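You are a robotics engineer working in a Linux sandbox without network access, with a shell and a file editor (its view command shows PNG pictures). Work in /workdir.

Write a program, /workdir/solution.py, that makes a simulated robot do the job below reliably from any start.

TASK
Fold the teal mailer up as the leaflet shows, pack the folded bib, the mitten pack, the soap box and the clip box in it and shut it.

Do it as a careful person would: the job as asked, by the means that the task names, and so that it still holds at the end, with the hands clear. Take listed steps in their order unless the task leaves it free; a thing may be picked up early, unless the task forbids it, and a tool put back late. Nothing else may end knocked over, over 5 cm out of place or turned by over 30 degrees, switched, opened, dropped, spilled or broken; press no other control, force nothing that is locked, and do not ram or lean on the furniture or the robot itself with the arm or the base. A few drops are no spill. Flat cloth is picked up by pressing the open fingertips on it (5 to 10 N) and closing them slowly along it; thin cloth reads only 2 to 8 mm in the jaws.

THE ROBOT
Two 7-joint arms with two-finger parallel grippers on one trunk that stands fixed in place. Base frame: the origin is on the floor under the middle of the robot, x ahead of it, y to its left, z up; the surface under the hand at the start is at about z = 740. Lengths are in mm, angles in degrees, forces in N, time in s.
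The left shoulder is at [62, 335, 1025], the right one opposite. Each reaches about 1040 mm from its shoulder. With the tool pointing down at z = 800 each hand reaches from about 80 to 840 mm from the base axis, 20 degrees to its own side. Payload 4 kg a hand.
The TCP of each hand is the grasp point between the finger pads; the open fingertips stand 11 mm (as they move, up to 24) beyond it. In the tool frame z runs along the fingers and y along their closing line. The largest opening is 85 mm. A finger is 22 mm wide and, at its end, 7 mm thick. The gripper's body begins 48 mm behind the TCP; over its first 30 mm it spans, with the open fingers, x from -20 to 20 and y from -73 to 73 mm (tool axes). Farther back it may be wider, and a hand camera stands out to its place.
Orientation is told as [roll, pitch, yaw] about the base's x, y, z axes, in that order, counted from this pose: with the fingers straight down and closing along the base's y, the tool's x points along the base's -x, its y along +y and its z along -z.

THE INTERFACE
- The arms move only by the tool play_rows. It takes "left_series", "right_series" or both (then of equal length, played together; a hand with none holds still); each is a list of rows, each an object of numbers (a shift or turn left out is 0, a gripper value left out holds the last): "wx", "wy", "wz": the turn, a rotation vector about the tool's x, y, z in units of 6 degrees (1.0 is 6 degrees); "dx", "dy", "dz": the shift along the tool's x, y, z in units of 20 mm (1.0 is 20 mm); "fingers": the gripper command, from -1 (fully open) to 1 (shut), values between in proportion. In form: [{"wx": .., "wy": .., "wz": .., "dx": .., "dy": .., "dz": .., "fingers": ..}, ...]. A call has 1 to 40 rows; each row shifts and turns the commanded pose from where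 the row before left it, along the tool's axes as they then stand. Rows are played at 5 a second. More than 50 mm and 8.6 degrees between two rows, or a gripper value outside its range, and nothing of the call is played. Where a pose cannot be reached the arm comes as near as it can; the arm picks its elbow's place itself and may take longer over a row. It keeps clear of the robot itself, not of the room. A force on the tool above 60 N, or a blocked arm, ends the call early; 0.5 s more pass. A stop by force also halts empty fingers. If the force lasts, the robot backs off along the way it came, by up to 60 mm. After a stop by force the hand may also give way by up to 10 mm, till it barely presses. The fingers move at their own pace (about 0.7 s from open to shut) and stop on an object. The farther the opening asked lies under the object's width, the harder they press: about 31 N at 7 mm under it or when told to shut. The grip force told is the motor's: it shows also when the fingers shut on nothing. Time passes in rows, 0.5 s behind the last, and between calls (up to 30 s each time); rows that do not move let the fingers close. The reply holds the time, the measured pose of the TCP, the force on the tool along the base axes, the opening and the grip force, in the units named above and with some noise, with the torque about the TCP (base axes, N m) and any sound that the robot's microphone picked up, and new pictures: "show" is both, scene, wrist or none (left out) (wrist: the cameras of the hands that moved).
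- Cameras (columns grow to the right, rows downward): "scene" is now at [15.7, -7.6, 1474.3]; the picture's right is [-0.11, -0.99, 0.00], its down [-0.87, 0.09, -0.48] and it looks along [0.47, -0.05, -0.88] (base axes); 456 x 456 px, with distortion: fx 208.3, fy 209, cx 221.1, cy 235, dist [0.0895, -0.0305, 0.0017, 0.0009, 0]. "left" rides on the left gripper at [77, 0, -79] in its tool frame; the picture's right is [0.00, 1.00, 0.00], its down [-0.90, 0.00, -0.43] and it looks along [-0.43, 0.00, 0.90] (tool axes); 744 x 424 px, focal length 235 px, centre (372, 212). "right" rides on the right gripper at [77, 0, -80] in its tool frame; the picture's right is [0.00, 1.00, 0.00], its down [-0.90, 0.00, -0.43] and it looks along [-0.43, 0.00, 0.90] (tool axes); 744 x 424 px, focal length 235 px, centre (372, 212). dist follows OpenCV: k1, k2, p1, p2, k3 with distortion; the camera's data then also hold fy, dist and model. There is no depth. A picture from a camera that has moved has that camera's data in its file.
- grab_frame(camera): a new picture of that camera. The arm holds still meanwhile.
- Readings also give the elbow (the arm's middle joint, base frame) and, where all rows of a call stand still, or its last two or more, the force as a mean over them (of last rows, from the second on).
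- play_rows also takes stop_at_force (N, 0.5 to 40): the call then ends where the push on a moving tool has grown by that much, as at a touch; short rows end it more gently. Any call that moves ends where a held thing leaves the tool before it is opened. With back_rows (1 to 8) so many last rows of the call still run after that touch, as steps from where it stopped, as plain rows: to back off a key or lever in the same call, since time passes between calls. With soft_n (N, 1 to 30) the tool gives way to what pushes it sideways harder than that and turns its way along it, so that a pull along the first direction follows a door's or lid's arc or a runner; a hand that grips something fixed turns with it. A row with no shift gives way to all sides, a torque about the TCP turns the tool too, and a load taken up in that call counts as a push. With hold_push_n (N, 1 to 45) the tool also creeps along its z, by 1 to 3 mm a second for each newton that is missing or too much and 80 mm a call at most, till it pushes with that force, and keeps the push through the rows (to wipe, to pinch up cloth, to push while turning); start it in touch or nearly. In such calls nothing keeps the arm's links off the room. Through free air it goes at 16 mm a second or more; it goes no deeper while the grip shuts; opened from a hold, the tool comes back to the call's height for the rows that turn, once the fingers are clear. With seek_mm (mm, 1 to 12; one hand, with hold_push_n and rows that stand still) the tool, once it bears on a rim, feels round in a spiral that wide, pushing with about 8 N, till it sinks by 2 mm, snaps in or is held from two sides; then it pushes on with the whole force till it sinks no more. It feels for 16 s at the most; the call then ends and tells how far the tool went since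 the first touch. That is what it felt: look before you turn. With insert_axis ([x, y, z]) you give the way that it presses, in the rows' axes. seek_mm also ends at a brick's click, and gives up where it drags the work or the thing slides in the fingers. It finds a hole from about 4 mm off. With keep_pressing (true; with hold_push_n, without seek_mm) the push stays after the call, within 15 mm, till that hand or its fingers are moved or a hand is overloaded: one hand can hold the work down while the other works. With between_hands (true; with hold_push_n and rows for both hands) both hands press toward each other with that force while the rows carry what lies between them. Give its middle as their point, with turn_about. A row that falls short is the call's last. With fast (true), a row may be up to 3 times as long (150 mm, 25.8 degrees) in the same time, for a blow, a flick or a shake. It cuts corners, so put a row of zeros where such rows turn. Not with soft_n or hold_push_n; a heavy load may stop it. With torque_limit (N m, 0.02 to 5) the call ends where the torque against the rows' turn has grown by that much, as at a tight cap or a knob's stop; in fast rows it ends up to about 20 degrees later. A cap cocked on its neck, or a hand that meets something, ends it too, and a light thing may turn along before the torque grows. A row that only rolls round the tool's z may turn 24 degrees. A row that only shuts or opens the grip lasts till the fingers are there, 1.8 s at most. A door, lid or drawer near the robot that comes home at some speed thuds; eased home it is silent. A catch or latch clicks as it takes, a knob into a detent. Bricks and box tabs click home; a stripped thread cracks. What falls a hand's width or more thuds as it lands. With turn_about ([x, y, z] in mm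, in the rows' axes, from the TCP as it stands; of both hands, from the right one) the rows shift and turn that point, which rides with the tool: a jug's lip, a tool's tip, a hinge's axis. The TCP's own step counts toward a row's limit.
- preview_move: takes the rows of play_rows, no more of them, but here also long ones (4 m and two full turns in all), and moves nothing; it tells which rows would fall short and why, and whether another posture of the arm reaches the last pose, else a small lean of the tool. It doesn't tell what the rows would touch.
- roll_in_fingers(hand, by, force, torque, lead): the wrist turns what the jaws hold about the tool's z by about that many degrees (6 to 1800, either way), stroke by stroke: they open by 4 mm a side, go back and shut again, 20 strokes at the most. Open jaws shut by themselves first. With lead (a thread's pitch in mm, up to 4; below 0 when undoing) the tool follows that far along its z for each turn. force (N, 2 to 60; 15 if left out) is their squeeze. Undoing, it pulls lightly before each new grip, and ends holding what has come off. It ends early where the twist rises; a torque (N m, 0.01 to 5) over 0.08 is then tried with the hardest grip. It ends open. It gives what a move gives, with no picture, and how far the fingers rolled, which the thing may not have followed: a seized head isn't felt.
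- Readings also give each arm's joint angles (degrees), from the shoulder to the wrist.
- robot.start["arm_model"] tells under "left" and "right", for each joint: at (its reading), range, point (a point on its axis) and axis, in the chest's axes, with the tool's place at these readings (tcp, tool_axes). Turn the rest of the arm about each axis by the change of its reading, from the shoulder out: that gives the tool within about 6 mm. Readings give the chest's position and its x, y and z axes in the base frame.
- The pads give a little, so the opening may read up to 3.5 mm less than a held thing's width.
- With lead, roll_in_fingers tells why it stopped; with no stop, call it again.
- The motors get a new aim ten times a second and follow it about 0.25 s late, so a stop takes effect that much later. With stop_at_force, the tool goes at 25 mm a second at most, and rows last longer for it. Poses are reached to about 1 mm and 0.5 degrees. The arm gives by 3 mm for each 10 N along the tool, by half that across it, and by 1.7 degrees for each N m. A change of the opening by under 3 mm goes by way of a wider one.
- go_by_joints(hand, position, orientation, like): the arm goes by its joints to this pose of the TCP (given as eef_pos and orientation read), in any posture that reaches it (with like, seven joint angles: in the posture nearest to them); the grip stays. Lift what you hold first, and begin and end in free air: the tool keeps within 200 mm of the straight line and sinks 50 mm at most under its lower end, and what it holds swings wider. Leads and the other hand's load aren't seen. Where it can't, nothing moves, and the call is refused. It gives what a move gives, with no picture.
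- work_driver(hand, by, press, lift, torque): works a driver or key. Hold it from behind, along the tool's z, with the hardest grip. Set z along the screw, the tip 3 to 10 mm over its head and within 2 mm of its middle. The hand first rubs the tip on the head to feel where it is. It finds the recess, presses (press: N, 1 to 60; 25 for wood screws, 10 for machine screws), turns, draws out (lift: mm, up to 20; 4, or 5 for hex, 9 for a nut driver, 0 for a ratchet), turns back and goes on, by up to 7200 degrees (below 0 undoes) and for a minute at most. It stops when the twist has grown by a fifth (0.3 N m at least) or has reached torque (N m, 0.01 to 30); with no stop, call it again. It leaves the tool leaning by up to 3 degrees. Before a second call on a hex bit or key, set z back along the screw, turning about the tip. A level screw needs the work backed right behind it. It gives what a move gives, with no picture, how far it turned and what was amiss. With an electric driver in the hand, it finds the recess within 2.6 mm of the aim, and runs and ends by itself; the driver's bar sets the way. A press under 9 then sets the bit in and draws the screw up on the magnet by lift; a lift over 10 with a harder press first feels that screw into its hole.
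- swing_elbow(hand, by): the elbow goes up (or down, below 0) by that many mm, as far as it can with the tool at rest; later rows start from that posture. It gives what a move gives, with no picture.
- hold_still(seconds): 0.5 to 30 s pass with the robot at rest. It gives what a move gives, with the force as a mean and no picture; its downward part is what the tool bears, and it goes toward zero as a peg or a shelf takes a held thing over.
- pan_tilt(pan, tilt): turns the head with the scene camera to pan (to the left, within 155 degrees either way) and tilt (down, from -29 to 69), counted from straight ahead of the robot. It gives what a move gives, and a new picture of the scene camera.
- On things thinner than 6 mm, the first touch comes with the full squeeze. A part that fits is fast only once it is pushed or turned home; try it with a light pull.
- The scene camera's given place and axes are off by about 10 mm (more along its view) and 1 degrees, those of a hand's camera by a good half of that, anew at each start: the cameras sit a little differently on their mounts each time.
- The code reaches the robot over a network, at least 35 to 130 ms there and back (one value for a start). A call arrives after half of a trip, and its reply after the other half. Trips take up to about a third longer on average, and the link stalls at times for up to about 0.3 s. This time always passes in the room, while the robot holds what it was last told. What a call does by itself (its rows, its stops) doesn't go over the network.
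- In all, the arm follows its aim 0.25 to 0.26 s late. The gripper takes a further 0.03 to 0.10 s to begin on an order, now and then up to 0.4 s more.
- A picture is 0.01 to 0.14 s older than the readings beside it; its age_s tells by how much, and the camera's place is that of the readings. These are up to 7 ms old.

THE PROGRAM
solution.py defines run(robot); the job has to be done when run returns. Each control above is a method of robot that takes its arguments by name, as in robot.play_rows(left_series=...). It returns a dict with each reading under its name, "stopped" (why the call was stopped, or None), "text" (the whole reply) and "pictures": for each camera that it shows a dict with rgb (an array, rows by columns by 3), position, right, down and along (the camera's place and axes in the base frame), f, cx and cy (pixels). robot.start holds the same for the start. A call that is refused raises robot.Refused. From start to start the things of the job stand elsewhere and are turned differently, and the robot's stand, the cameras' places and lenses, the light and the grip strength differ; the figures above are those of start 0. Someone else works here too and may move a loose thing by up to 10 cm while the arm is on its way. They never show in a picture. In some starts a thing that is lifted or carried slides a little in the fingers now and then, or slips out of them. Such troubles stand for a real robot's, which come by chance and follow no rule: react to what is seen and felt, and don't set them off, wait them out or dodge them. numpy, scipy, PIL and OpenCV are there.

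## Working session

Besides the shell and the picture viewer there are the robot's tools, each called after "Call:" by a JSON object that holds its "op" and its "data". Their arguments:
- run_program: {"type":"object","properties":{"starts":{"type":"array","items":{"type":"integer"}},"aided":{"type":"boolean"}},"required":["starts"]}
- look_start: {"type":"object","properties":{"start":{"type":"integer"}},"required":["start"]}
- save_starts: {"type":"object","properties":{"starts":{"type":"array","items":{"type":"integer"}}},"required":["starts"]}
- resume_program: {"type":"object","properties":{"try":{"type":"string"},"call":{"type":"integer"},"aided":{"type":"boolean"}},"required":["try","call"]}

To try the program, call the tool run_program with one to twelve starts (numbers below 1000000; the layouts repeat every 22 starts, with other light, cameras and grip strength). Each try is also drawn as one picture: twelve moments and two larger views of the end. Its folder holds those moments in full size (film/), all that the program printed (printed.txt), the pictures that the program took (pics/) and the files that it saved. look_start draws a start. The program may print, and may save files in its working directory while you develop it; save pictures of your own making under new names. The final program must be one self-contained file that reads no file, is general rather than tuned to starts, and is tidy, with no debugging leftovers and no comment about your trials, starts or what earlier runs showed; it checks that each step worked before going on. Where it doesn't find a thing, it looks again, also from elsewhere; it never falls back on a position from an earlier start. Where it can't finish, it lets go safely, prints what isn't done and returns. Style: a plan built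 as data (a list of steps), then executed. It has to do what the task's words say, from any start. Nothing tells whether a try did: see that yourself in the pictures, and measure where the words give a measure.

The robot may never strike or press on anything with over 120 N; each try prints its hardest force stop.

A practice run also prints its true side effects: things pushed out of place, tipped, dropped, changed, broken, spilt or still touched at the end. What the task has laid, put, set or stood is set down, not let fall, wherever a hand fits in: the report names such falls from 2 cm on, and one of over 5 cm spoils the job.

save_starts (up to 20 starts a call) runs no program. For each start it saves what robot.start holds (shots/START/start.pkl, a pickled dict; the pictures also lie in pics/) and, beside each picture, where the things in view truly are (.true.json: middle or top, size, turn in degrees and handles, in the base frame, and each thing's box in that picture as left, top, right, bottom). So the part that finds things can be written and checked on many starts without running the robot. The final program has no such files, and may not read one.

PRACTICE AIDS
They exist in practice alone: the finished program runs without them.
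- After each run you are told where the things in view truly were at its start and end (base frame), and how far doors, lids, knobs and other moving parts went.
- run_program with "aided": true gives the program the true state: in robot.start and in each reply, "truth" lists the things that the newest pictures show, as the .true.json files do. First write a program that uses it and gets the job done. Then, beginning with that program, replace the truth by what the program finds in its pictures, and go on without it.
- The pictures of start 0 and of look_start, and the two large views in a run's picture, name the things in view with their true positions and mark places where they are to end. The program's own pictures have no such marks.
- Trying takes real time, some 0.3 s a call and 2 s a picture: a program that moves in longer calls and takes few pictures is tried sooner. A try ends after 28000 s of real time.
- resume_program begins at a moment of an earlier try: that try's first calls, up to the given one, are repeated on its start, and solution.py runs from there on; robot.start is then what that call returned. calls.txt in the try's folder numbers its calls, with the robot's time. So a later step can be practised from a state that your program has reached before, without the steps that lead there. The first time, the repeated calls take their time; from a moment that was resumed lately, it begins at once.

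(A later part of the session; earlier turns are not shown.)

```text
truly, at the end (base frame, mm): teal mailer middle [518.0, -7.0, 741.0], turned -91.0 degrees; folded bib middle [498.0, 266.0, 839.0], turned -2.0 degrees; teal mailer inside top [522.0, -7.0, 743.0], turned -91.0 degrees; mitten pack middle [690.0, 302.0, 748.0], turned -34.0 degrees; soap box middle [555.0, -378.0, 749.0], turned -69.0 degrees; clip box middle [461.0, -340.0, 748.0], turned 0.0 degrees; teal mailer left wall top middle [521.0, 139.0, 792.0], turned to 33.3 degrees (shut 90.0, open 0.0); teal mailer left inner wall middle [521.0, 113.0, 810.0], turned to 70.5 degrees (shut 90.0, open 0.0); teal mailer left outer wall middle [521.0, 118.0, 765.0], turned to 47.6 degrees (shut 90.0, open 0.0); teal mailer left lid wing middle [589.0, 107.0, 864.0], turned to 2.8 degrees (shut 90.0, open 0.0); teal mailer left front ear middle [486.0, 94.0, 772.0], turned to 89.2 degrees (shut 90.0, open 0.0); teal mailer right lid wing middle [584.0, -124.0, 864.0], turned to 0.1 degrees (shut 90.0, open 0.0); teal mailer front wall middle [457.0, -5.0, 773.0], turned to 89.0 degrees (shut 90.0, open 0.0); teal mailer lid middle [587.0, -9.0, 863.0], turned to 0.1 degrees (shut 90.0, open 0.0); teal mailer back wall middle [580.0, -8.0, 773.0], turned to 85.8 degrees (shut 90.0, open 0.0); teal mailer tuck flap middle [593.0, -9.0, 950.0], turned to 0.6 degrees (shut 90.0, open 0.0)
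truly, parts that move: teal mailer left inner wall turns from 90 (shut) to 0 (open) degrees: 0 at the start, 0 to 119.9 on the way, 70.5 at the end; teal mailer left wall top turns from 90 (shut) to 0 (open) degrees: 0 at the start, -0.5 to 60.3 on the way, 33.3 at the end; teal mailer left back ear turns from 90 (shut) to 0 (open) degrees: 0 at the start, -45.1 to 143.8 on the way, 85.5 at the end; teal mailer left outer wall turns from 90 (shut) to 0 (open) degrees: -0 at the start, -0.7 to 90.4 on the way, 47.6 at the end; teal mailer left lid wing turns from 90 (shut) to 0 (open) degrees: 0 at the start, 0 to 2.8 on the way, 2.8 at the end; teal mailer right front ear turns from 90 (shut) to 0 (open) degrees: -0 at the start, -0 to 150 on the way, 89.5 at the end; teal mailer front wall turns from 90 (shut) to 0 (open) degrees: 0 at the start, 0 to 89.7 on the way, 89 at the end; teal mailer left front ear turns from 90 (shut) to 0 (open) degrees: -0 at the start, -0 to 149.7 on the way, 89.2 at the end
18 pack the folded bib TROUBLE the mailer is not to be made out

start 14: the program ran to its end; ended at 1520 s after 440 calls; force stops 0; side effects: none; picture: runs/058_start14/film.png
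truly, at the start (base frame, mm): teal mailer middle [504.0, 24.0, 741.0], turned -97.0 degrees; folded bib middle [533.0, 453.0, 748.0], turned 2.0 degrees; teal mailer inside top [508.0, 24.0, 743.0], turned -97.0 degrees; mitten pack middle [695.0, 351.0, 748.0], turned -142.0 degrees; soap box middle [602.0, -296.0, 749.0], turned -175.0 degrees; clip box middle [664.0, -234.0, 748.0], turned -180.0 degrees; teal mailer left inner wall middle [530.0, 227.0, 741.0], turned to 0.0 degrees (shut 90.0, open 0.0); teal mailer left wall top middle [525.0, 192.0, 741.0], turned to 0.0 degrees (shut 90.0, open 0.0); teal mailer left outer wall middle [521.0, 158.0, 741.0], turned to -0.0 degrees (shut 90.0, open 0.0); teal mailer left front ear middle [430.0, 161.0, 741.0], turned to -0.0 degrees (shut 90.0, open 0.0); teal mailer left back ear middle [610.0, 138.0, 741.0], turned to 0.0 degrees (shut 90.0, open 0.0); teal mailer right outer wall middle [487.0, -110.0, 741.0], turned to -0.0 degrees (shut 90.0, open 0.0); teal mailer right wall top middle [482.0, -144.0, 741.0], turned to 0.0 degrees (shut 90.0, open 0.0); teal mailer right front ear middle [398.0, -90.0, 741.0], turned to -0.0 degrees (shut 90.0, open 0.0); teal mailer right inner wall middle [478.0, -178.0, 741.0], turned to 0.0 degrees (shut 90.0, open 0.0); teal mailer right back ear middle [578.0, -113.0, 741.0], turned to 0.0 degrees (shut 90.0, open 0.0)
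truly, at the end (base frame, mm): teal mailer middle [519.0, -7.0, 741.0], turned -91.0 degrees; folded bib middle [527.0, 53.0, 751.0], turned 175.0 degrees; teal mailer inside top [523.0, -7.0, 743.0], turned -91.0 degrees; mitten pack middle [524.0, -68.0, 751.0], turned 178.0 degrees; soap box middle [548.0, -7.0, 752.0], turned 89.0 degrees; clip box middle [501.0, -4.0, 751.0], turned -89.0 degrees; teal mailer right wall top middle [517.0, -108.0, 804.0], turned to 90.4 degrees (shut 90.0, open 0.0); teal mailer left wall top middle [521.0, 93.0, 805.0], turned to 88.1 degrees (shut 90.0, open 0.0); teal mailer right outer wall middle [517.0, -111.0, 773.0], turned to 89.6 degrees (shut 90.0, open 0.0); teal mailer right front ear middle [482.0, -107.0, 773.0], turned to 89.5 degrees (shut 90.0, open 0.0); teal mailer right inner wall middle [517.0, -104.0, 773.0], turned to 88.9 degrees (shut 90.0, open 0.0); teal mailer right lid wing middle [518.0, -97.0, 779.0], turned to 95.7 degrees (shut 90.0, open 0.0); teal mailer left outer wall middle [521.0, 96.0, 773.0], turned to 89.6 degrees (shut 90.0, open 0.0); teal mailer left lid wing middle [521.0, 83.0, 779.0], turned to 93.7 degrees (shut 90.0, open 0.0); blue plug middle [582.0, -555.0, 746.0], turned -90.0 degrees; teal mailer lid middle [519.0, -7.0, 802.0], turned to 91.0 degrees (shut 90.0, open 0.0)
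truly, parts that move: teal mailer left inner wall turns from 90 (shut) to 0 (open) degrees: 0 at the start, 0 to 109.7 on the way, 91.3 at the end; teal mailer left wall top turns from 90 (shut) to 0 (open) degrees: 0 at the start, -0.5 to 99.2 on the way, 88.1 at the end; teal mailer left outer wall turns from 90 (shut) to 0 (open) degrees: -0 at the start, -0.3 to 90.4 on the way, 89.6 at the end; teal mailer left front ear turns from 90 (shut) to 0 (open) degrees: -0 at the start, -0 to 150.2 on the way, 89.5 at the end; teal mailer left back ear turns from 90 (shut) to 0 (open) degrees: 0 at the start, -48.4 to 144.3 on the way, 89.5 at the end; teal mailer right outer wall turns from 90 (shut) to 0 (open) degrees: -0 at the start, -0 to 90.4 on the way, 89.6 at the end; teal mailer right wall top turns from 90 (shut) to 0 (open) degrees: 0 at the start, -0.1 to 99.3 on the way, 90.4 at the end; teal mailer right front ear turns from 90 (shut) to 0 (open) degrees: -0 at the start, -0 to 149.1 on the way, 89.5 at the end
done 2061s

start 15: the program ran to its end; ended at 1619 s after 493 calls; force stops 0; side effects: none; picture: runs/058_start15/film.png
truly, at the start (base frame, mm): teal mailer middle [599.0, -8.0, 741.0], turned -79.0 degrees; folded bib middle [540.0, 315.0, 748.0], turned -66.0 degrees; teal mailer inside top [603.0, -7.0, 743.0], turned -79.0 degrees; mitten pack middle [716.0, 288.0, 748.0], turned 34.0 degrees; soap box middle [568.0, -337.0, 749.0], turned -130.0 degrees; clip box middle [762.0, -401.0, 748.0], turned -69.0 degrees; teal mailer left inner wall middle [561.0, 193.0, 741.0], turned to 0.0 degrees (shut 90.0, open 0.0); teal mailer left wall top middle [568.0, 159.0, 741.0], turned to 0.0 degrees (shut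 90.0, open 0.0); teal mailer left front ear middle [486.0, 100.0, 741.0], turned to -0.0 degrees (shut 90.0, open 0.0); teal mailer left outer wall middle [574.0, 125.0, 741.0], turned to -0.0 degrees (shut 90.0, open 0.0); teal mailer left back ear middle [665.0, 134.0, 741.0], turned to 0.0 degrees (shut 90.0, open 0.0); teal mailer right front ear middle [533.0, -149.0, 741.0], turned to -0.0 degrees (shut 90.0, open 0.0); teal mailer front wall middle [509.0, -25.0, 741.0], turned to 0.0 degrees (shut 90.0, open 0.0); teal mailer left lid wing middle [758.0, 139.0, 741.0], turned to 0.0 degrees (shut 90.0, open 0.0); teal mailer back wall middle [689.0, 9.0, 741.0], turned to -0.0 degrees (shut 90.0, open 0.0); teal mailer right outer wall middle [623.0, -141.0, 741.0], turned to -0.0 degrees (shut 90.0, open 0.0)
truly, at the end (base frame, mm): teal mailer middle [544.0, -29.0, 741.0], turned -89.0 degrees; folded bib middle [551.0, 30.0, 751.0], turned 178.0 degrees; teal mailer inside top [548.0, -28.0, 743.0], turned -89.0 degrees; mitten pack middle [553.0, -89.0, 751.0], turned 4.0 degrees; soap box middle [572.0, -27.0, 752.0], turned -89.0 degrees; clip box middle [523.0, -28.0, 751.0], turned 91.0 degrees; teal mailer left lid wing middle [539.0, 62.0, 820.0], turned to 92.7 degrees (shut 90.0, open 0.0); teal mailer left wall top middle [542.0, 72.0, 805.0], turned to 89.5 degrees (shut 90.0, open 0.0); teal mailer left outer wall middle [542.0, 75.0, 773.0], turned to 89.6 degrees (shut 90.0, open 0.0); teal mailer tuck flap middle [481.0, -30.0, 860.0], turned to 59.4 degrees (shut 90.0, open 0.0); teal mailer lid middle [555.0, -28.0, 838.0], turned to 53.8 degrees (shut 90.0, open 0.0); teal mailer front wall middle [484.0, -30.0, 773.0], turned to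 91.2 degrees (shut 90.0, open 0.0); teal mailer back wall middle [604.0, -27.0, 773.0], turned to 91.2 degrees (shut 90.0, open 0.0); teal mailer right lid wing middle [543.0, -118.0, 820.0], turned to 95.5 degrees (shut 90.0, open 0.0); teal mailer right wall top middle [546.0, -129.0, 805.0], turned to 89.5 degrees (shut 90.0, open 0.0); teal mailer right outer wall middle [546.0, -132.0, 773.0], turned to 89.6 degrees (shut 90.0, open 0.0)
truly, parts that move: teal mailer left inner wall turns from 90 (shut) to 0 (open) degrees: 0 at the start, 0 to 109.6 on the way, 89.8 at the end; teal mailer left wall top turns from 90 (shut) to 0 (open) degrees: 0 at the start, -0.5 to 99.5 on the way, 89.5 at the end; teal mailer left front ear turns from 90 (shut) to 0 (open) degrees: -0 at the start, -0 to 152.2 on the way, 89.5 at the end; teal mailer left outer wall turns from 90 (shut) to 0 (open) degrees: -0 at the start, -0.7 to 90.4 on the way, 89.6 at the end; teal mailer left back ear turns from 90 (shut) to 0 (open) degrees: 0 at the start, -42.6 to 145.4 on the way, 89.5 at the end; teal mailer right front ear turns from 90 (shut) to 0 (open) degrees: -0 at the start, -0 to 151.9 on the way, 89.5 at the end; teal mailer front wall turns from 90 (shut) to 0 (open) degrees: 0 at the start, 0 to 91.2 on the way, 91.2 at the end; teal mailer left lid wing turns from 90 (shut) to 0 (open) degrees: 0 at the start, 0 to 160.2 on the way, 92.7 at the end
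29 shut the lid TROUBLE the lid stands ajar

start 16: the program ran to its end; ended at 1704 s after 506 calls; force stops 0; side effects: none; picture: runs/058_start16/film.png
truly, at the start (base frame, mm): teal mailer middle [532.0, -49.0, 741.0], turned -89.0 degrees; folded bib middle [453.0, 278.0, 748.0], turned 110.0 degrees; teal mailer inside top [536.0, -49.0, 743.0], turned -89.0 degrees; mitten pack middle [686.0, 250.0, 748.0], turned 176.0 degrees; soap box middle [661.0, -301.0, 749.0], turned -147.0 degrees; clip box middle [617.0, -448.0, 748.0], turned -106.0 degrees; teal mailer right inner wall middle [534.0, -253.0, 741.0], turned to 0.0 degrees (shut 90.0, open 0.0); teal mailer right wall top middle [534.0, -219.0, 741.0], turned to 0.0 degrees (shut 90.0, open 0.0); teal mailer right outer wall middle [534.0, -184.0, 741.0], turned to -0.0 degrees (shut 90.0, open 0.0); teal mailer right front ear middle [443.0, -177.0, 741.0], turned to -0.0 degrees (shut 90.0, open 0.0); teal mailer right back ear middle [624.0, -175.0, 741.0], turned to 0.0 degrees (shut 90.0, open 0.0); teal mailer left front ear middle [440.0, 77.0, 741.0], turned to -0.0 degrees (shut 90.0, open 0.0); teal mailer left wall top middle [530.0, 121.0, 741.0], turned to 0.0 degrees (shut 90.0, open 0.0); teal mailer left outer wall middle [531.0, 86.0, 741.0], turned to -0.0 degrees (shut 90.0, open 0.0); teal mailer left inner wall middle [530.0, 155.0, 741.0], turned to 0.0 degrees (shut 90.0, open 0.0); teal mailer right lid wing middle [717.0, -163.0, 741.0], turned to 0.0 degrees (shut 90.0, open 0.0)
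truly, at the end (base frame, mm): teal mailer middle [509.0, -13.0, 741.0], turned -95.0 degrees; folded bib middle [525.0, 45.0, 751.0], turned -9.0 degrees; teal mailer inside top [513.0, -13.0, 743.0], turned -95.0 degrees; mitten pack middle [509.0, -73.0, 751.0], turned -1.0 degrees; soap box middle [540.0, -15.0, 752.0], turned -95.0 degrees; clip box middle [492.0, -10.0, 751.0], turned 84.0 degrees; teal mailer right wall top middle [500.0, -113.0, 804.0], turned to 91.9 degrees (shut 90.0, open 0.0); teal mailer left wall top middle [519.0, 87.0, 804.0], turned to 90.9 degrees (shut 90.0, open 0.0); teal mailer right outer wall middle [500.0, -116.0, 773.0], turned to 89.6 degrees (shut 90.0, open 0.0); teal mailer right front ear middle [464.0, -109.0, 774.0], turned to 89.5 degrees (shut 90.0, open 0.0); teal mailer right lid wing middle [501.0, -103.0, 779.0], turned to 95.2 degrees (shut 90.0, open 0.0); teal mailer right inner wall middle [501.0, -109.0, 773.0], turned to 87.4 degrees (shut 90.0, open 0.0); teal mailer left outer wall middle [519.0, 90.0, 773.0], turned to 89.6 degrees (shut 90.0, open 0.0); teal mailer left lid wing middle [518.0, 77.0, 779.0], turned to 95.1 degrees (shut 90.0, open 0.0); teal mailer left inner wall middle [518.0, 83.0, 773.0], turned to 88.4 degrees (shut 90.0, open 0.0); teal mailer lid middle [510.0, -13.0, 802.0], turned to 91.0 degrees (shut 90.0, open 0.0)
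truly, parts that move: teal mailer right inner wall turns from 90 (shut) to 0 (open) degrees: 0 at the start, 0 to 109.5 on the way, 87.4 at the end; teal mailer right wall top turns from 90 (shut) to 0 (open) degrees: 0 at the start, -0.1 to 99.3 on the way, 91.9 at the end; teal mailer right outer wall turns from 90 (shut) to 0 (open) degrees: -0 at the start, -0 to 90.2 on the way, 89.6 at the end; teal mailer right front ear turns from 90 (shut) to 0 (open) degrees: -0 at the start, -0 to 150.9 on the way, 89.5 at the end; teal mailer right back ear turns from 90 (shut) to 0 (open) degrees: 0 at the start, -39 to 151.1 on the way, 89.5 at the end; teal mailer left front ear turns from 90 (shut) to 0 (open) degrees: -0 at the start, -0 to 150.2 on the way, 89.5 at the end; teal mailer left wall top turns from 90 (shut) to 0 (open) degrees: 0 at the start, -0.5 to 99.5 on the way, 90.9 at the end; teal mailer left outer wall turns from 90 (shut) to 0 (open) degrees: -0 at the start, -0.2 to 90.4 on the way, 89.6 at the end
done 2195s

start 17: the program ran to its end; ended at 1670 s after 486 calls; force stops 0; side effects: none; picture: runs/058_start17/film.png
truly, at the start (base frame, mm): teal mailer middle [583.0, -118.0, 741.0], turned -103.0 degrees; folded bib middle [803.0, 52.0, 748.0], turned -162.0 degrees; teal mailer inside top [587.0, -119.0, 743.0], turned -103.0 degrees; mitten pack middle [517.0, 226.0, 748.0], turned 28.0 degrees; soap box middle [670.0, -379.0, 749.0], turned 116.0 degrees; clip box middle [599.0, -516.0, 748.0], turned 79.0 degrees; teal mailer left front ear middle [524.0, 26.0, 741.0], turned to -0.0 degrees (shut 90.0, open 0.0); teal mailer front wall middle [494.0, -97.0, 741.0], turned to 0.0 degrees (shut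 90.0, open 0.0); teal mailer left outer wall middle [614.0, 13.0, 741.0], turned to -0.0 degrees (shut 90.0, open 0.0); teal mailer left wall top middle [622.0, 47.0, 741.0], turned to 0.0 degrees (shut 90.0, open 0.0); teal mailer left inner wall middle [630.0, 80.0, 741.0], turned to 0.0 degrees (shut 90.0, open 0.0); teal mailer right inner wall middle [535.0, -317.0, 741.0], turned to 0.0 degrees (shut 90.0, open 0.0); teal mailer right wall top middle [543.0, -284.0, 741.0], turned to 0.0 degrees (shut 90.0, open 0.0); teal mailer left back ear middle [700.0, -16.0, 741.0], turned to 0.0 degrees (shut 90.0, open 0.0); teal mailer right outer wall middle [551.0, -250.0, 741.0], turned to -0.0 degrees (shut 90.0, open 0.0); teal mailer right front ear middle [465.0, -221.0, 741.0], turned to -0.0 degrees (shut 90.0, open 0.0)
truly, at the end (base frame, mm): teal mailer middle [514.0, -9.0, 741.0], turned -94.0 degrees; folded bib middle [526.0, 54.0, 751.0], turned 177.0 degrees; teal mailer inside top [518.0, -9.0, 743.0], turned -94.0 degrees; mitten pack middle [521.0, -71.0, 751.0], turned 177.0 degrees; soap box middle [545.0, -10.0, 752.0], turned 87.0 degrees; clip box middle [495.0, -8.0, 751.0], turned -95.0 degrees; teal mailer right wall top middle [507.0, -109.0, 805.0], turned to 90.0 degrees (shut 90.0, open 0.0); teal mailer left wall top middle [520.0, 91.0, 804.0], turned to 92.6 degrees (shut 90.0, open 0.0); teal mailer right outer wall middle [507.0, -112.0, 773.0], turned to 89.6 degrees (shut 90.0, open 0.0); teal mailer right lid wing middle [508.0, -99.0, 779.0], turned to 92.4 degrees (shut 90.0, open 0.0); teal mailer right inner wall middle [508.0, -105.0, 774.0], turned to 89.4 degrees (shut 90.0, open 0.0); teal mailer right front ear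 middle [473.0, -106.0, 772.0], turned to 89.5 degrees (shut 90.0, open 0.0); teal mailer right back ear middle [540.0, -111.0, 771.0], turned to 89.5 degrees (shut 90.0, open 0.0); teal mailer left outer wall middle [520.0, 95.0, 773.0], turned to 89.6 degrees (shut 90.0, open 0.0); teal mailer left lid wing middle [520.0, 81.0, 779.0], turned to 94.6 degrees (shut 90.0, open 0.0); teal mailer left inner wall middle [520.0, 88.0, 773.0], turned to 86.7 degrees (shut 90.0, open 0.0)
truly, parts that move: teal mailer left front ear turns from 90 (shut) to 0 (open) degrees: -0 at the start, -0 to 150.6 on the way, 89.5 at the end; teal mailer front wall turns from 90 (shut) to 0 (open) degrees: 0 at the start, 0 to 89.8 on the way, 88.6 at the end; teal mailer left outer wall turns from 90 (shut) to 0 (open) degrees: -0 at the start, -0.2 to 90.4 on the way, 89.6 at the end; teal mailer left wall top turns from 90 (shut) to 0 (open) degrees: 0 at the start, -0.5 to 99 on the way, 92.6 at the end; teal mailer left inner wall turns from 90 (shut) to 0 (open) degrees: 0 at the start, 0 to 99.2 on the way, 86.7 at the end; teal mailer right inner wall turns from 90 (shut) to 0 (open) degrees: 0 at the start, 0 to 108.2 on the way, 89.4 at the end; teal mailer right wall top turns from 90 (shut) to 0 (open) degrees: 0 at the start, 0 to 98.6 on the way, 90 at the end; teal mailer left back ear turns from 90 (shut) to 0 (open) degrees: 0 at the start, -36.7 to 145.7 on the way, 89.5 at the end
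done 2096s

start 19: the program ran to its end; ended at 1531 s after 450 calls; force stops 0; side effects: none; picture: runs/058_start19/film.png
truly, at the start (base frame, mm): teal mailer middle [575.0, 16.0, 741.0], turned -117.0 degrees; folded bib middle [603.0, 438.0, 748.0], turned 95.0 degrees; teal mailer inside top [578.0, 15.0, 743.0], turned -117.0 degrees; mitten pack middle [714.0, 301.0, 748.0], turned 83.0 degrees; soap box middle [506.0, -314.0, 749.0], turned -2.0 degrees; clip box middle [581.0, -236.0, 748.0], turned -106.0 degrees; teal mailer left front ear middle [551.0, 171.0, 741.0], turned to -0.0 degrees (shut 90.0, open 0.0); teal mailer left inner wall middle [667.0, 199.0, 741.0], turned to 0.0 degrees (shut 90.0, open 0.0); teal mailer left wall top middle [652.0, 168.0, 741.0], turned to 0.0 degrees (shut 90.0, open 0.0); teal mailer left outer wall middle [636.0, 137.0, 741.0], turned to -0.0 degrees (shut 90.0, open 0.0); teal mailer right inner wall middle [482.0, -166.0, 741.0], turned to 0.0 degrees (shut 90.0, open 0.0); teal mailer right wall top middle [498.0, -135.0, 741.0], turned to 0.0 degrees (shut 90.0, open 0.0); teal mailer right outer wall middle [514.0, -104.0, 741.0], turned to -0.0 degrees (shut 90.0, open 0.0); teal mailer front wall middle [493.0, 58.0, 741.0], turned to 0.0 degrees (shut 90.0, open 0.0); teal mailer right back ear middle [598.0, -138.0, 741.0], turned to 0.0 degrees (shut 90.0, open 0.0); teal mailer right front ear middle [436.0, -56.0, 741.0], turned to -0.0 degrees (shut 90.0, open 0.0)
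truly, at the end (base frame, mm): teal mailer middle [512.0, 35.0, 741.0], turned -93.0 degrees; folded bib middle [525.0, 93.0, 751.0], turned -8.0 degrees; teal mailer inside top [516.0, 35.0, 743.0], turned -93.0 degrees; mitten pack middle [520.0, -27.0, 751.0], turned 0.0 degrees; soap box middle [541.0, 34.0, 752.0], turned 87.0 degrees; clip box middle [499.0, 36.0, 751.0], turned 86.0 degrees; teal mailer right wall top middle [507.0, -65.0, 804.0], turned to 92.1 degrees (shut 90.0, open 0.0); teal mailer left wall top middle [518.0, 135.0, 805.0], turned to 89.9 degrees (shut 90.0, open 0.0); teal mailer right outer wall middle [507.0, -68.0, 773.0], turned to 89.6 degrees (shut 90.0, open 0.0); teal mailer right front ear middle [471.0, -63.0, 774.0], turned to 89.5 degrees (shut 90.0, open 0.0); teal mailer right lid wing middle [508.0, -55.0, 779.0], turned to 95.3 degrees (shut 90.0, open 0.0); teal mailer right inner wall middle [507.0, -61.0, 773.0], turned to 87.2 degrees (shut 90.0, open 0.0); teal mailer right back ear middle [540.0, -66.0, 771.0], turned to 89.5 degrees (shut 90.0, open 0.0); teal mailer left outer wall middle [518.0, 139.0, 773.0], turned to 89.6 degrees (shut 90.0, open 0.0); teal mailer left lid wing middle [517.0, 125.0, 779.0], turned to 95.5 degrees (shut 90.0, open 0.0); teal mailer left inner wall middle [517.0, 131.0, 774.0], turned to 89.4 degrees (shut 90.0, open 0.0)
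truly, parts that move: teal mailer left front ear turns from 90 (shut) to 0 (open) degrees: -0 at the start, -0 to 150 on the way, 89.5 at the end; teal mailer left inner wall turns from 90 (shut) to 0 (open) degrees: 0 at the start, 0 to 109 on the way, 89.4 at the end; teal mailer left wall top turns from 90 (shut) to 0 (open) degrees: 0 at the start, -0.5 to 99.4 on the way, 89.9 at the end; teal mailer left outer wall turns from 90 (shut) to 0 (open) degrees: -0 at the start, -0.4 to 90.4 on the way, 89.6 at the end; teal mailer right inner wall turns from 90 (shut) to 0 (open) degrees: 0 at the start, 0 to 109.3 on the way, 87.2 at the end; teal mailer right wall top turns from 90 (shut) to 0 (open) degrees: 0 at the start, 0 to 99.1 on the way, 92.1 at the end; teal mailer right outer wall turns from 90 (shut) to 0 (open) degrees: -0 at the start, -0 to 90.3 on the way, 89.6 at the end; teal mailer front wall turns from 90 (shut) to 0 (open) degrees: 0 at the start, 0 to 89.8 on the way, 84.7 at the end
done 2044s

start 20: the program ran to its end; ended at 1479 s after 435 calls; force stops 0; side effects: none; picture: runs/058_start20/film.png
truly, at the start (base frame, mm): teal mailer middle [562.0, -1.0, 741.0], turned -89.0 degrees; folded bib middle [711.0, 230.0, 748.0], turned -142.0 degrees; teal mailer inside top [566.0, -1.0, 743.0], turned -89.0 degrees; mitten pack middle [543.0, 352.0, 748.0], turned -77.0 degrees; soap box middle [512.0, -411.0, 749.0], turned 149.0 degrees; clip box middle [699.0, -221.0, 748.0], turned 49.0 degrees; teal mailer right inner wall middle [567.0, -205.0, 741.0], turned to 0.0 degrees (shut 90.0, open 0.0); teal mailer right wall top middle [566.0, -171.0, 741.0], turned to 0.0 degrees (shut 90.0, open 0.0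); teal mailer right front ear middle [474.0, -130.0, 741.0], turned to -0.0 degrees (shut 90.0, open 0.0); teal mailer right outer wall middle [565.0, -136.0, 741.0], turned to -0.0 degrees (shut 90.0, open 0.0); teal mailer left front ear middle [468.0, 124.0, 741.0], turned to -0.0 degrees (shut 90.0, open 0.0); teal mailer left wall top middle [557.0, 169.0, 741.0], turned to 0.0 degrees (shut 90.0, open 0.0); teal mailer left outer wall middle [558.0, 134.0, 741.0], turned to -0.0 degrees (shut 90.0, open 0.0); teal mailer left inner wall middle [556.0, 203.0, 741.0], turned to 0.0 degrees (shut 90.0, open 0.0); teal mailer right back ear middle [656.0, -125.0, 741.0], turned to 0.0 degrees (shut 90.0, open 0.0); teal mailer front wall middle [470.0, -3.0, 741.0], turned to 0.0 degrees (shut 90.0, open 0.0)
truly, at the end (base frame, mm): teal mailer middle [515.0, -5.0, 741.0], turned -92.0 degrees; folded bib middle [529.0, 57.0, 751.0], turned 174.0 degrees; teal mailer inside top [519.0, -5.0, 743.0], turned -92.0 degrees; mitten pack middle [522.0, -66.0, 751.0], turned -179.0 degrees; soap box middle [545.0, -5.0, 752.0], turned -91.0 degrees; clip box middle [499.0, -4.0, 751.0], turned 90.0 degrees; teal mailer right wall top middle [512.0, -105.0, 804.0], turned to 90.6 degrees (shut 90.0, open 0.0); teal mailer left wall top middle [518.0, 95.0, 804.0], turned to 92.1 degrees (shut 90.0, open 0.0); teal mailer right outer wall middle [512.0, -108.0, 773.0], turned to 89.6 degrees (shut 90.0, open 0.0); teal mailer right front ear middle [476.0, -104.0, 774.0], turned to 89.5 degrees (shut 90.0, open 0.0); teal mailer right lid wing middle [513.0, -95.0, 779.0], turned to 93.5 degrees (shut 90.0, open 0.0); teal mailer right inner wall middle [512.0, -101.0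, 773.0], turned to 88.7 degrees (shut 90.0, open 0.0); teal mailer left outer wall middle [518.0, 99.0, 773.0], turned to 89.6 degrees (shut 90.0, open 0.0); teal mailer left lid wing middle [518.0, 86.0, 779.0], turned to 93.5 degrees (shut 90.0, open 0.0); teal mailer left inner wall middle [518.0, 91.0, 773.0], turned to 87.3 degrees (shut 90.0, open 0.0); teal mailer lid middle [515.0, -5.0, 802.0], turned to 91.0 degrees (shut 90.0, open 0.0)
truly, parts that move: teal mailer right inner wall turns from 90 (shut) to 0 (open) degrees: 0 at the start, 0 to 109.4 on the way, 88.7 at the end; teal mailer right wall top turns from 90 (shut) to 0 (open) degrees: 0 at the start, -0.1 to 99.3 on the way, 90.6 at the end; teal mailer right front ear turns from 90 (shut) to 0 (open) degrees: -0 at the start, -0 to 152.1 on the way, 89.5 at the end; teal mailer right outer wall turns from 90 (shut) to 0 (open) degrees: -0 at the start, -0 to 90.3 on the way, 89.6 at the end; teal mailer left front ear turns from 90 (shut) to 0 (open) degrees: -0 at the start, -0 to 150.4 on the way, 89.5 at the end; teal mailer left wall top turns from 90 (shut) to 0 (open) degrees: 0 at the start, -0.5 to 98.8 on the way, 92.1 at the end; teal mailer left outer wall turns from 90 (shut) to 0 (open) degrees: -0 at the start, -0.7 to 90.4 on the way, 89.6 at the end; teal mailer left inner wall turns from 90 (shut) to 0 (open) degrees: 0 at the start, 0 to 108.5 on the way, 87.3 at the end
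done 1983s
```

```bash
cd /workdir; wc -l src/*.py; cat src/a_model.py src/b_hands.py
```

```text
  129 src/a_model.py
  269 src/b_hands.py
  325 src/c_vision.py
  137 src/d_paths.py
  664 src/e_steps.py
   48 src/f_plan.py
 1572 total
"""Folds a roll-end mailer, packs four things into it and shuts it.

Lengths are in mm and angles in degrees. The table frame has u to the robot's right, v ahead of it and z up
from the table top. A place is (u, v, angle) in that frame. The mailer's own frame lies in the middle of its
base, with v toward the lid. Moves on the mailer are written for the right hand and mirrored for the left.
"""
import re
from collections import namedtuple
from itertools import product

import cv2
import numpy as np
from scipy.ndimage import gaussian_filter, map_coordinates, minimum_filter
from scipy.optimize import least_squares, minimize
from scipy.spatial.transform import Rotation


class Trouble(Exception):
    """A step has not come out as it should."""


# ---------------------------------------------------------------- geometry

def rotation(axis, angle):
    x, y, z = np.asarray(axis, float) / np.linalg.norm(axis)
    cross = np.array([[0, -z, y], [z, 0, -x], [-y, x, 0]])
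    return np.eye(3) + sin(angle) * cross + (1 - cos(angle)) * cross @ cross


def sin(angle):
    return np.sin(np.radians(angle))


def cos(angle):
    return np.cos(np.radians(angle))


def wrap(angle, period=360):
    return (angle + period / 2) % period - period / 2


def ramp(x, xs, ys):
    return float(np.interp(x, xs, ys))


def sweep(first, last, step):
    return np.linspace(first, last, int(np.ceil(abs(last - first) / step)) + 1)


def laid(place, points):
    """Points of a thing's own frame, in the table frame."""
    return np.asarray(points, float) @ rotation((0, 0, 1), place[2]).T + [place[0], place[1], 0]


def seen_from(place, points):
    """Points of the table frame, in a thing's own frame."""
    return (np.asarray(points, float) - [place[0], place[1], 0]) @ rotation((0, 0, 1), place[2])


def grid(us, vs, z):
    return np.stack(np.broadcast_arrays(us[None, :], vs[:, None], float(z)), -1)


# ---------------------------------------------------------------- the mailer and the goods

CARD = 2.7
Panel = namedtuple('Panel', 'parent hinge axis outline')


def blank_panels():
    """The panels of the flat blank, parents first; outlines run counter-clockwise."""
    def whole(half):
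        return half + [(-u, v) for u, v in half[::-1]]

    panels = {
        'base': (None, (0, 0), (1, 0), whole([(103.5, -60.5), (103.5, 60.5)])),
        'front': ('base', (0, -60.5), (-1, 0), whole([(100.7, -123), (100.7, -60.5)])),
        'back': ('base', (0, 60.5), (1, 0), whole([(100.7, 60.5), (100.7, 124)])),
        'lid': ('back', (0, 124), (1, 0), whole([(92.4, 124), (92.4, 241.3)])),
        'tuck': ('lid', (0, 241.3), (1, 0), whole([(87.3, 241.3), (87.3, 276), (85.6, 284.4), (80.9, 291.6),
                                                   (73.7, 296.3), (65.3, 298)])),
    }
    for side, sign in (('right', 1), ('left', -1)):
        for name, parent, outline in (
                ('front ear', 'front', [(100.7, -121), (131.5, -119), (156.1, -105.5), (156.1, -67.5),
                                        (152.5, -63.5), (100.7, -63.5)]),
                ('back ear', 'back', [(100.7, 63.5), (152.5, 63.5), (156.1, 67.5), (156.1, 106.3),
                                      (131.5, 119.7), (100.7, 122)]),
                ('outer', 'base', [(103.5, -61.7), (166.7, -61.7), (166.7, 61.7), (103.5, 61.7)]),
                ('top', side + ' outer', [(166.7, -57.3), (173.7, -57.3), (173.7, 57.3), (166.7, 57.3)]),
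                ('inner', side + ' top', [(173.7, -57), (233.8, -54.3), (233.8, 54.3), (173.7, 57)]),
                ('wing', 'lid', [(92.4, 127), (100, 127.5), (110, 132), (120, 139), (130, 149.5), (138, 161),
                                 (145.8, 177), (145.8, 215.5), (92.4, 234)])):
            panels[f'{side} {name}'] = (parent, (sign * outline[0][0], 0), (0, -sign),
                                        [(sign * u, v) for u, v in outline[::sign]])
    return {name: Panel(parent, np.r_[hinge, CARD / 2], np.r_[axis, 0], np.array(outline, float))
            for name, (parent, hinge, axis, outline) in panels.items()}


PANELS = blank_panels()


def folded(angles):
    """Turn and shift that take each panel from the flat blank to where these crease angles put it."""
    poses = {}
    for name, panel in PANELS.items():
        turn, shift = poses.get(panel.parent, (np.eye(3), np.zeros(3)))
        bend = rotation(panel.axis, angles.get(name, 0))
        poses[name] = (turn @ bend, shift + turn @ (panel.hinge - bend @ panel.hinge))
    return poses


def on_card(name, angles, point):
    """Where a point of the flat blank lies once it is folded."""
    turn, shift = folded(angles)[name]
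    return turn @ np.asarray(point, float) + shift


# Colours are log(red / green) and log(blue / green) under white light.
Good = namedtuple('Good', 'length width height colour banded')
GOODS = {
    'folded bib': Good(76, 44, 17, (0.14, -0.57), True),
    'mitten pack': Good(70, 42, 17, (0.3, 0.09), True),
    'soap box': Good(64, 40, 18, (0.0, 0.0), False),
    'clip box': Good(66, 36, 17, (-0.21, 0.21), False),
}
BAND_COLOUR = (0.22, -0.35)


# ---------------------------------------------------------------- the arms

HANDS = ('left', 'right')
TOOL_AT_REST = np.diag([-1.0, 1.0, -1.0])
TABLE_AXES = rotation((0, 0, 1), -90)
MIRROR = np.diag([-1.0, 1.0, 1.0])
WRIST = 309
LONGEST_REACH = 712

# A waypoint: the middle between the fingertips, the tool's axes, the opening, and mm to a row. None keeps a value.
To = namedtuple('To', 'tip turn width pace', defaults=(None, None, None, 30))
WAIT = To()


def other(hand):
    return HANDS[hand == 'left']


def finger_reach(width):
    """How far the fingertips stand beyond the TCP at this opening."""
    return np.sqrt(57.5 ** 2 - (37 - (85.4 - width) / 2) ** 2) - 33


def lean(toward, tilt, camera):
    """Tool axes: fingers down with the camera toward one bearing, then the hand leant toward another."""
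    x = np.array([cos(camera), sin(camera), 0])
    upright = np.column_stack([x, np.cross([0, 0, -1], x), [0, 0, -1]])
    return rotation((-sin(toward), cos(toward), 0), tilt) @ upright


def upright(camera):
    return lean(0, 0, camera)


class Arm:
    """Kinematics of one arm, used to pick its postures."""
    EASY = np.array([10, 45, -30, 80, 20, 70, 0.0])

    def __init__(self, model, chest):
        self.at, self.range = np.array(model['at']), np.array(model['range'])
        self.points, self.axes = np.array(model['point']) + chest, np.array(model['axis'])
        self.shoulder, self.tcp = self.points[1], np.array(model['tcp']) + chest
        self.turn = Rotation.from_matrix(np.array(model['tool_axes']).T).as_matrix()

    def _miss(self, joints, position, turn):
        """The tool's error at these joint angles, and its Jacobian."""
        bend, shift, points, axes = np.eye(3), np.zeros(3), [], []
        for point, axis, angle in zip(self.points, self.axes, joints - self.at):
            points.append(bend @ point + shift)
            axes.append(bend @ axis)
            step = rotation(axis, angle)
            bend, shift = bend @ step, shift + bend @ (point - step @ point)
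        tcp = bend @ self.tcp + shift
        error = np.r_[(position - tcp) / 300, Rotation.from_matrix(turn @ (bend @ self.turn).T).as_rotvec()]
        return error, np.vstack([np.cross(axes, tcp - np.array(points)).T / 300, np.array(axes).T])

    def posture(self, position, turn):
        """Joint angles for a pose, and how awkward they are (over 100: the pose is out of reach)."""
        found = []
        for roll in (0, -120, 120):
            joints = np.r_[self.EASY[:6], roll]
            for _ in range(60):
                error, jacobian = self._miss(joints, position, turn)
                if abs(error).max() < 1e-4:
                    break
                step = jacobian.T @ np.linalg.solve(jacobian @ jacobian.T + 1e-3 * np.eye(6), error)
                step *= min(1, 0.3 / max(abs(step).max(), 1e-9))
                joints = np.clip(joints + np.degrees(step), *self.range.T)
            cost = 1e4 * np.linalg.norm(error) + max(0, abs(joints[6]) - 160) + 0.05 * abs(joints[2] + 30)
            found.append((joints, cost))
        return min(found, key=lambda pair: pair[1])


class Body:
    """The robot, told and read in the table frame."""

    def __init__(self, robot):
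        self.robot, self.reading = robot, robot.start
        self.origin = np.array([0, 0, 740.0])
        chest = np.array(self.reading['chest position'])
        self.arms = {hand: Arm(self.reading['arm_model'][hand], chest) for hand in HANDS}
        self.aim = {hand: self.measured(hand) for hand in HANDS}
        self.opening = {hand: 85.0 for hand in HANDS}

    def call(self, control, **arguments):
        try:
            self.reading = {**self.reading, 'stopped': None, **getattr(self.robot, control)(**arguments)}
        except self.robot.Refused as refusal:
            raise Trouble(f'{control} was refused: {refusal}') from None
        return self.reading

    def measured(self, hand):
        """The TCP's position and the tool's axes in the base frame."""
        turn = Rotation.from_euler('xyz', self.reading[hand + '_orientation'], degrees=True).as_matrix()
        return np.array(self.reading[hand + '_eef_pos'], float), turn @ TOOL_AT_REST

    def width(self, hand):
        return max(0.0, self.reading[hand + '_width'])

    def force(self, hand):
        return np.array(self.reading[hand + '_wrist_force']) @ TABLE_AXES

    def pose(self, hand):
        """The fingertips' middle and the tool's axes."""
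        position, turn = self.measured(hand)
        tip = position + turn[:, 2] * finger_reach(self.width(hand))
        return (tip - self.origin) @ TABLE_AXES, TABLE_AXES.T @ turn

    def _tcp(self, tip, turn, width):
        turn = TABLE_AXES @ turn
        return self.origin + TABLE_AXES @ tip - turn[:, 2] * finger_reach(width), turn

    def _stations(self, hand, way):
        """One TCP pose and opening for each row along the waypoints."""
        position, turn = self.aim[hand]
        width = self.opening[hand]
        tip = (position + turn[:, 2] * finger_reach(width) - self.origin) @ TABLE_AXES
        turn, stations = TABLE_AXES.T @ turn, []
        for to in way:
            shift = np.zeros(3) if to.tip is None else np.asarray(to.tip, float) - tip
            swing = np.zeros(3) if to.turn is None else Rotation.from_matrix(turn.T @ to.turn).as_rotvec()
            spread = 0 if to.width is None else to.width - width
            count = int(np.ceil(max(1, np.linalg.norm(shift) / to.pace - 1e-6,
                                    np.degrees(np.linalg.norm(swing)) / 8, abs(spread) / 25)))
            for _ in range(count):
                tip, width = tip + shift / count, width + spread / count
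                turn = turn @ Rotation.from_rotvec(swing / count).as_matrix()
                stations.append((*self._tcp(tip, turn, width), width))
        return stations

    def _rows(self, hand, stations):
        (position, turn), width, rows = self.aim[hand], self.opening[hand], []
        for next_position, next_turn, next_width in stations:
            shift = (next_position - position) @ turn / 20
            swing = Rotation.from_matrix(turn.T @ next_turn).as_rotvec(degrees=True) / 6
            rows.append(dict(zip(('dx', 'dy', 'dz', 'wx', 'wy', 'wz'), map(float, np.r_[shift, swing]))))
            if abs(next_width - width) > 1e-6:
                rows[-1]['fingers'] = float(np.clip(1 - 2 * next_width / 85, -1, 1))
            position, turn, width = next_position, next_turn, next_width
        return rows

    def go(self, hand, way, **options):
        """Moves a hand along waypoints. Tells whether a stop_at_force ended the move."""
        stations = self._stations(hand, way)
        while stations:
            batch = stations[:40]
            reply = self.call('play_rows', **{hand + '_series': self._rows(hand, batch)}, **options)
            stop = re.search(r'stopped in row (\d+)', reply['text']) if reply['stopped'] else None
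            done = min(int(stop.group(1)), len(batch)) if stop else len(batch)
            self.aim[hand], self.opening[hand] = batch[done - 1][:2], batch[done - 1][2]
            if stop:
                position, turn = self.measured(hand)
                done = np.argmin([np.linalg.norm(p - position) + 150 * np.linalg.norm(t - turn)
                                  for p, t, _ in batch[:done]])
            stations = stations[done:]
            if reply['stopped'] or 'hold_push_n' in options:
                self.aim[hand] = self.measured(hand)
            if reply['stopped'] and 'as much as was asked' in reply['text']:
                return True
            if reply['stopped'] and 'left the tool' not in reply['text']:
                raise Trouble(f'the {hand} hand was stopped: {reply["stopped"]}')
            if 'out of reach' in reply['text']:
                miss = np.linalg.norm(self.measured(hand)[0] - self.aim[hand][0])
                self.aim[hand] = self.measured(hand)
                if miss > 8:
                    raise Trouble(f'the {hand} hand cannot reach where it should go')
        if np.linalg.norm(self.measured(hand)[0] - self.aim[hand][0]) > 2 + np.linalg.norm(self.force(hand)) / 1.2:
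            self.aim[hand] = self.measured(hand)
        return False

    def posture(self, hand, tip, turn, width):
        return self.arms[hand].posture(*self._tcp(np.asarray(tip, float), turn, width))

    def reaches(self, hand, tips, turn, width):
        """Whether the hand can go through these points with its axes kept, and some play to spare."""
        rolls = []
        for tip in tips[::-1]:
            position, axes = self._tcp(np.asarray(tip, float), turn, width)
            if np.linalg.norm(position - WRIST * axes[:, 2] - self.arms[hand].shoulder) > LONGEST_REACH:
                return False
            joints, cost = self.arms[hand].posture(position, axes)
            rolls.append(joints[6])
            if cost > 10 or np.ptp(rolls) > 120:
                return False
        return True

    def glide(self, hand, tip, turn):
        """Waypoints of a straight move that rolls the wrist the way round that its range allows."""
        (start, axes), arm = self.pose(hand), self.arms[hand]
        roll = self.posture(hand, tip, turn, self.opening[hand])[0][6] - self.reading[hand + '_joint angles'][6]
        roll *= arm.axes[6] @ arm.turn[:, 2]
        swing = Rotation.from_matrix(axes.T @ turn @ rotation((0, 0, 1), -roll)).as_rotvec()
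        return [To(start + share * (tip - start),
                   axes @ Rotation.from_rotvec(share * swing).as_matrix() @ rotation((0, 0, 1), share * roll), pace=20)
                for share in (0.25, 0.5, 0.75, 1)]

    def jump(self, hand, tip, turn):
        """Goes through free air by the joints, into the posture that suits the pose."""
        joints, _ = self.posture(hand, tip, turn, self.opening[hand])
        position, turn = self._tcp(np.asarray(tip, float), turn, self.opening[hand])
        orientation = Rotation.from_matrix(turn @ TOOL_AT_REST).as_euler('xyz', degrees=True)
        self.call('go_by_joints', hand=hand, position=position.tolist(), orientation=orientation.tolist(),
                  like=joints.tolist())
        self.aim[hand] = self.measured(hand)
        if self.reading['stopped']:
            raise Trouble(f'the {hand} hand was stopped: {self.reading["stopped"]}')

    def dwell(self, seconds):
        for _ in range(int(np.ceil(seconds / 30))):
            self.call('hold_still', seconds=seconds / np.ceil(seconds / 30))


class Tool:
    """One hand at work in the frame of a thing, mirrored or not."""

    def __init__(self, body, hand, place=(0, 0, 0), mirrored=False):
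        self.body, self.hand, self.place = body, hand, np.array(place, float)
        self.flip = MIRROR if mirrored else np.eye(3)
        self.axes = rotation((0, 0, 1), place[2]) @ self.flip
        self.unflip = np.diag([1.0, -1.0 if mirrored else 1.0, 1.0])

    def put(self, to):
        """A waypoint in the table frame."""
        return to._replace(tip=None if to.tip is None else laid(self.place, self.flip @ np.asarray(to.tip, float)),
                           turn=None if to.turn is None else self.axes @ to.turn @ self.unflip)

    @property
    def tip(self):
        return self.flip @ seen_from(self.place, self.body.pose(self.hand)[0])

    @property
    def width(self):
        return self.body.width(self.hand)

    @property
    def force(self):
        return self.body.force(self.hand) @ self.axes

    def go(self, *way, **options):
        return self.body.go(self.hand, [self.put(to) for to in way], **options)

    def rise(self, height):
        if self.tip[2] < height - 2:
            self.go(To([*self.tip[:2], height]))

    def fly(self, to, height):
        """Rises to a safe height and crosses to above a waypoint, taking on its axes and opening."""
        self.rise(height)
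        if to.width is not None and abs(to.width - self.body.opening[self.hand]) > 1:
            self.go(To(width=to.width))
        above = self.put(to._replace(tip=[*to.tip[:2], max(height, to.tip[2])]))
        self.body.jump(self.hand, above.tip, above.turn)

    def touch(self, tip, force):
        """Creeps toward a point till the push has grown by this force; tells whether it has."""
        return self.go(To(tip, pace=2), stop_at_force=force)

    def press(self, force, *way, keep=False):
        """Presses straight down with this force, while it moves along the waypoints."""
        down = self.body.pose(self.hand)[1].T @ [0, 0, -1.0]
        self.go(*(way or [WAIT] * 6), hold_push_n=force, insert_axis=down.tolist(), keep_pressing=keep)

    def grip(self, width=0):
        """Shuts the fingers on a thing of about this width; gives the width that they find."""
        self.go(To(width=width))
        self.body.call('play_rows', **{self.hand + '_series': [{'fingers': 1.0}, {'dx': 0.0}, {'dx': 0.0}]})
        return self.width
```

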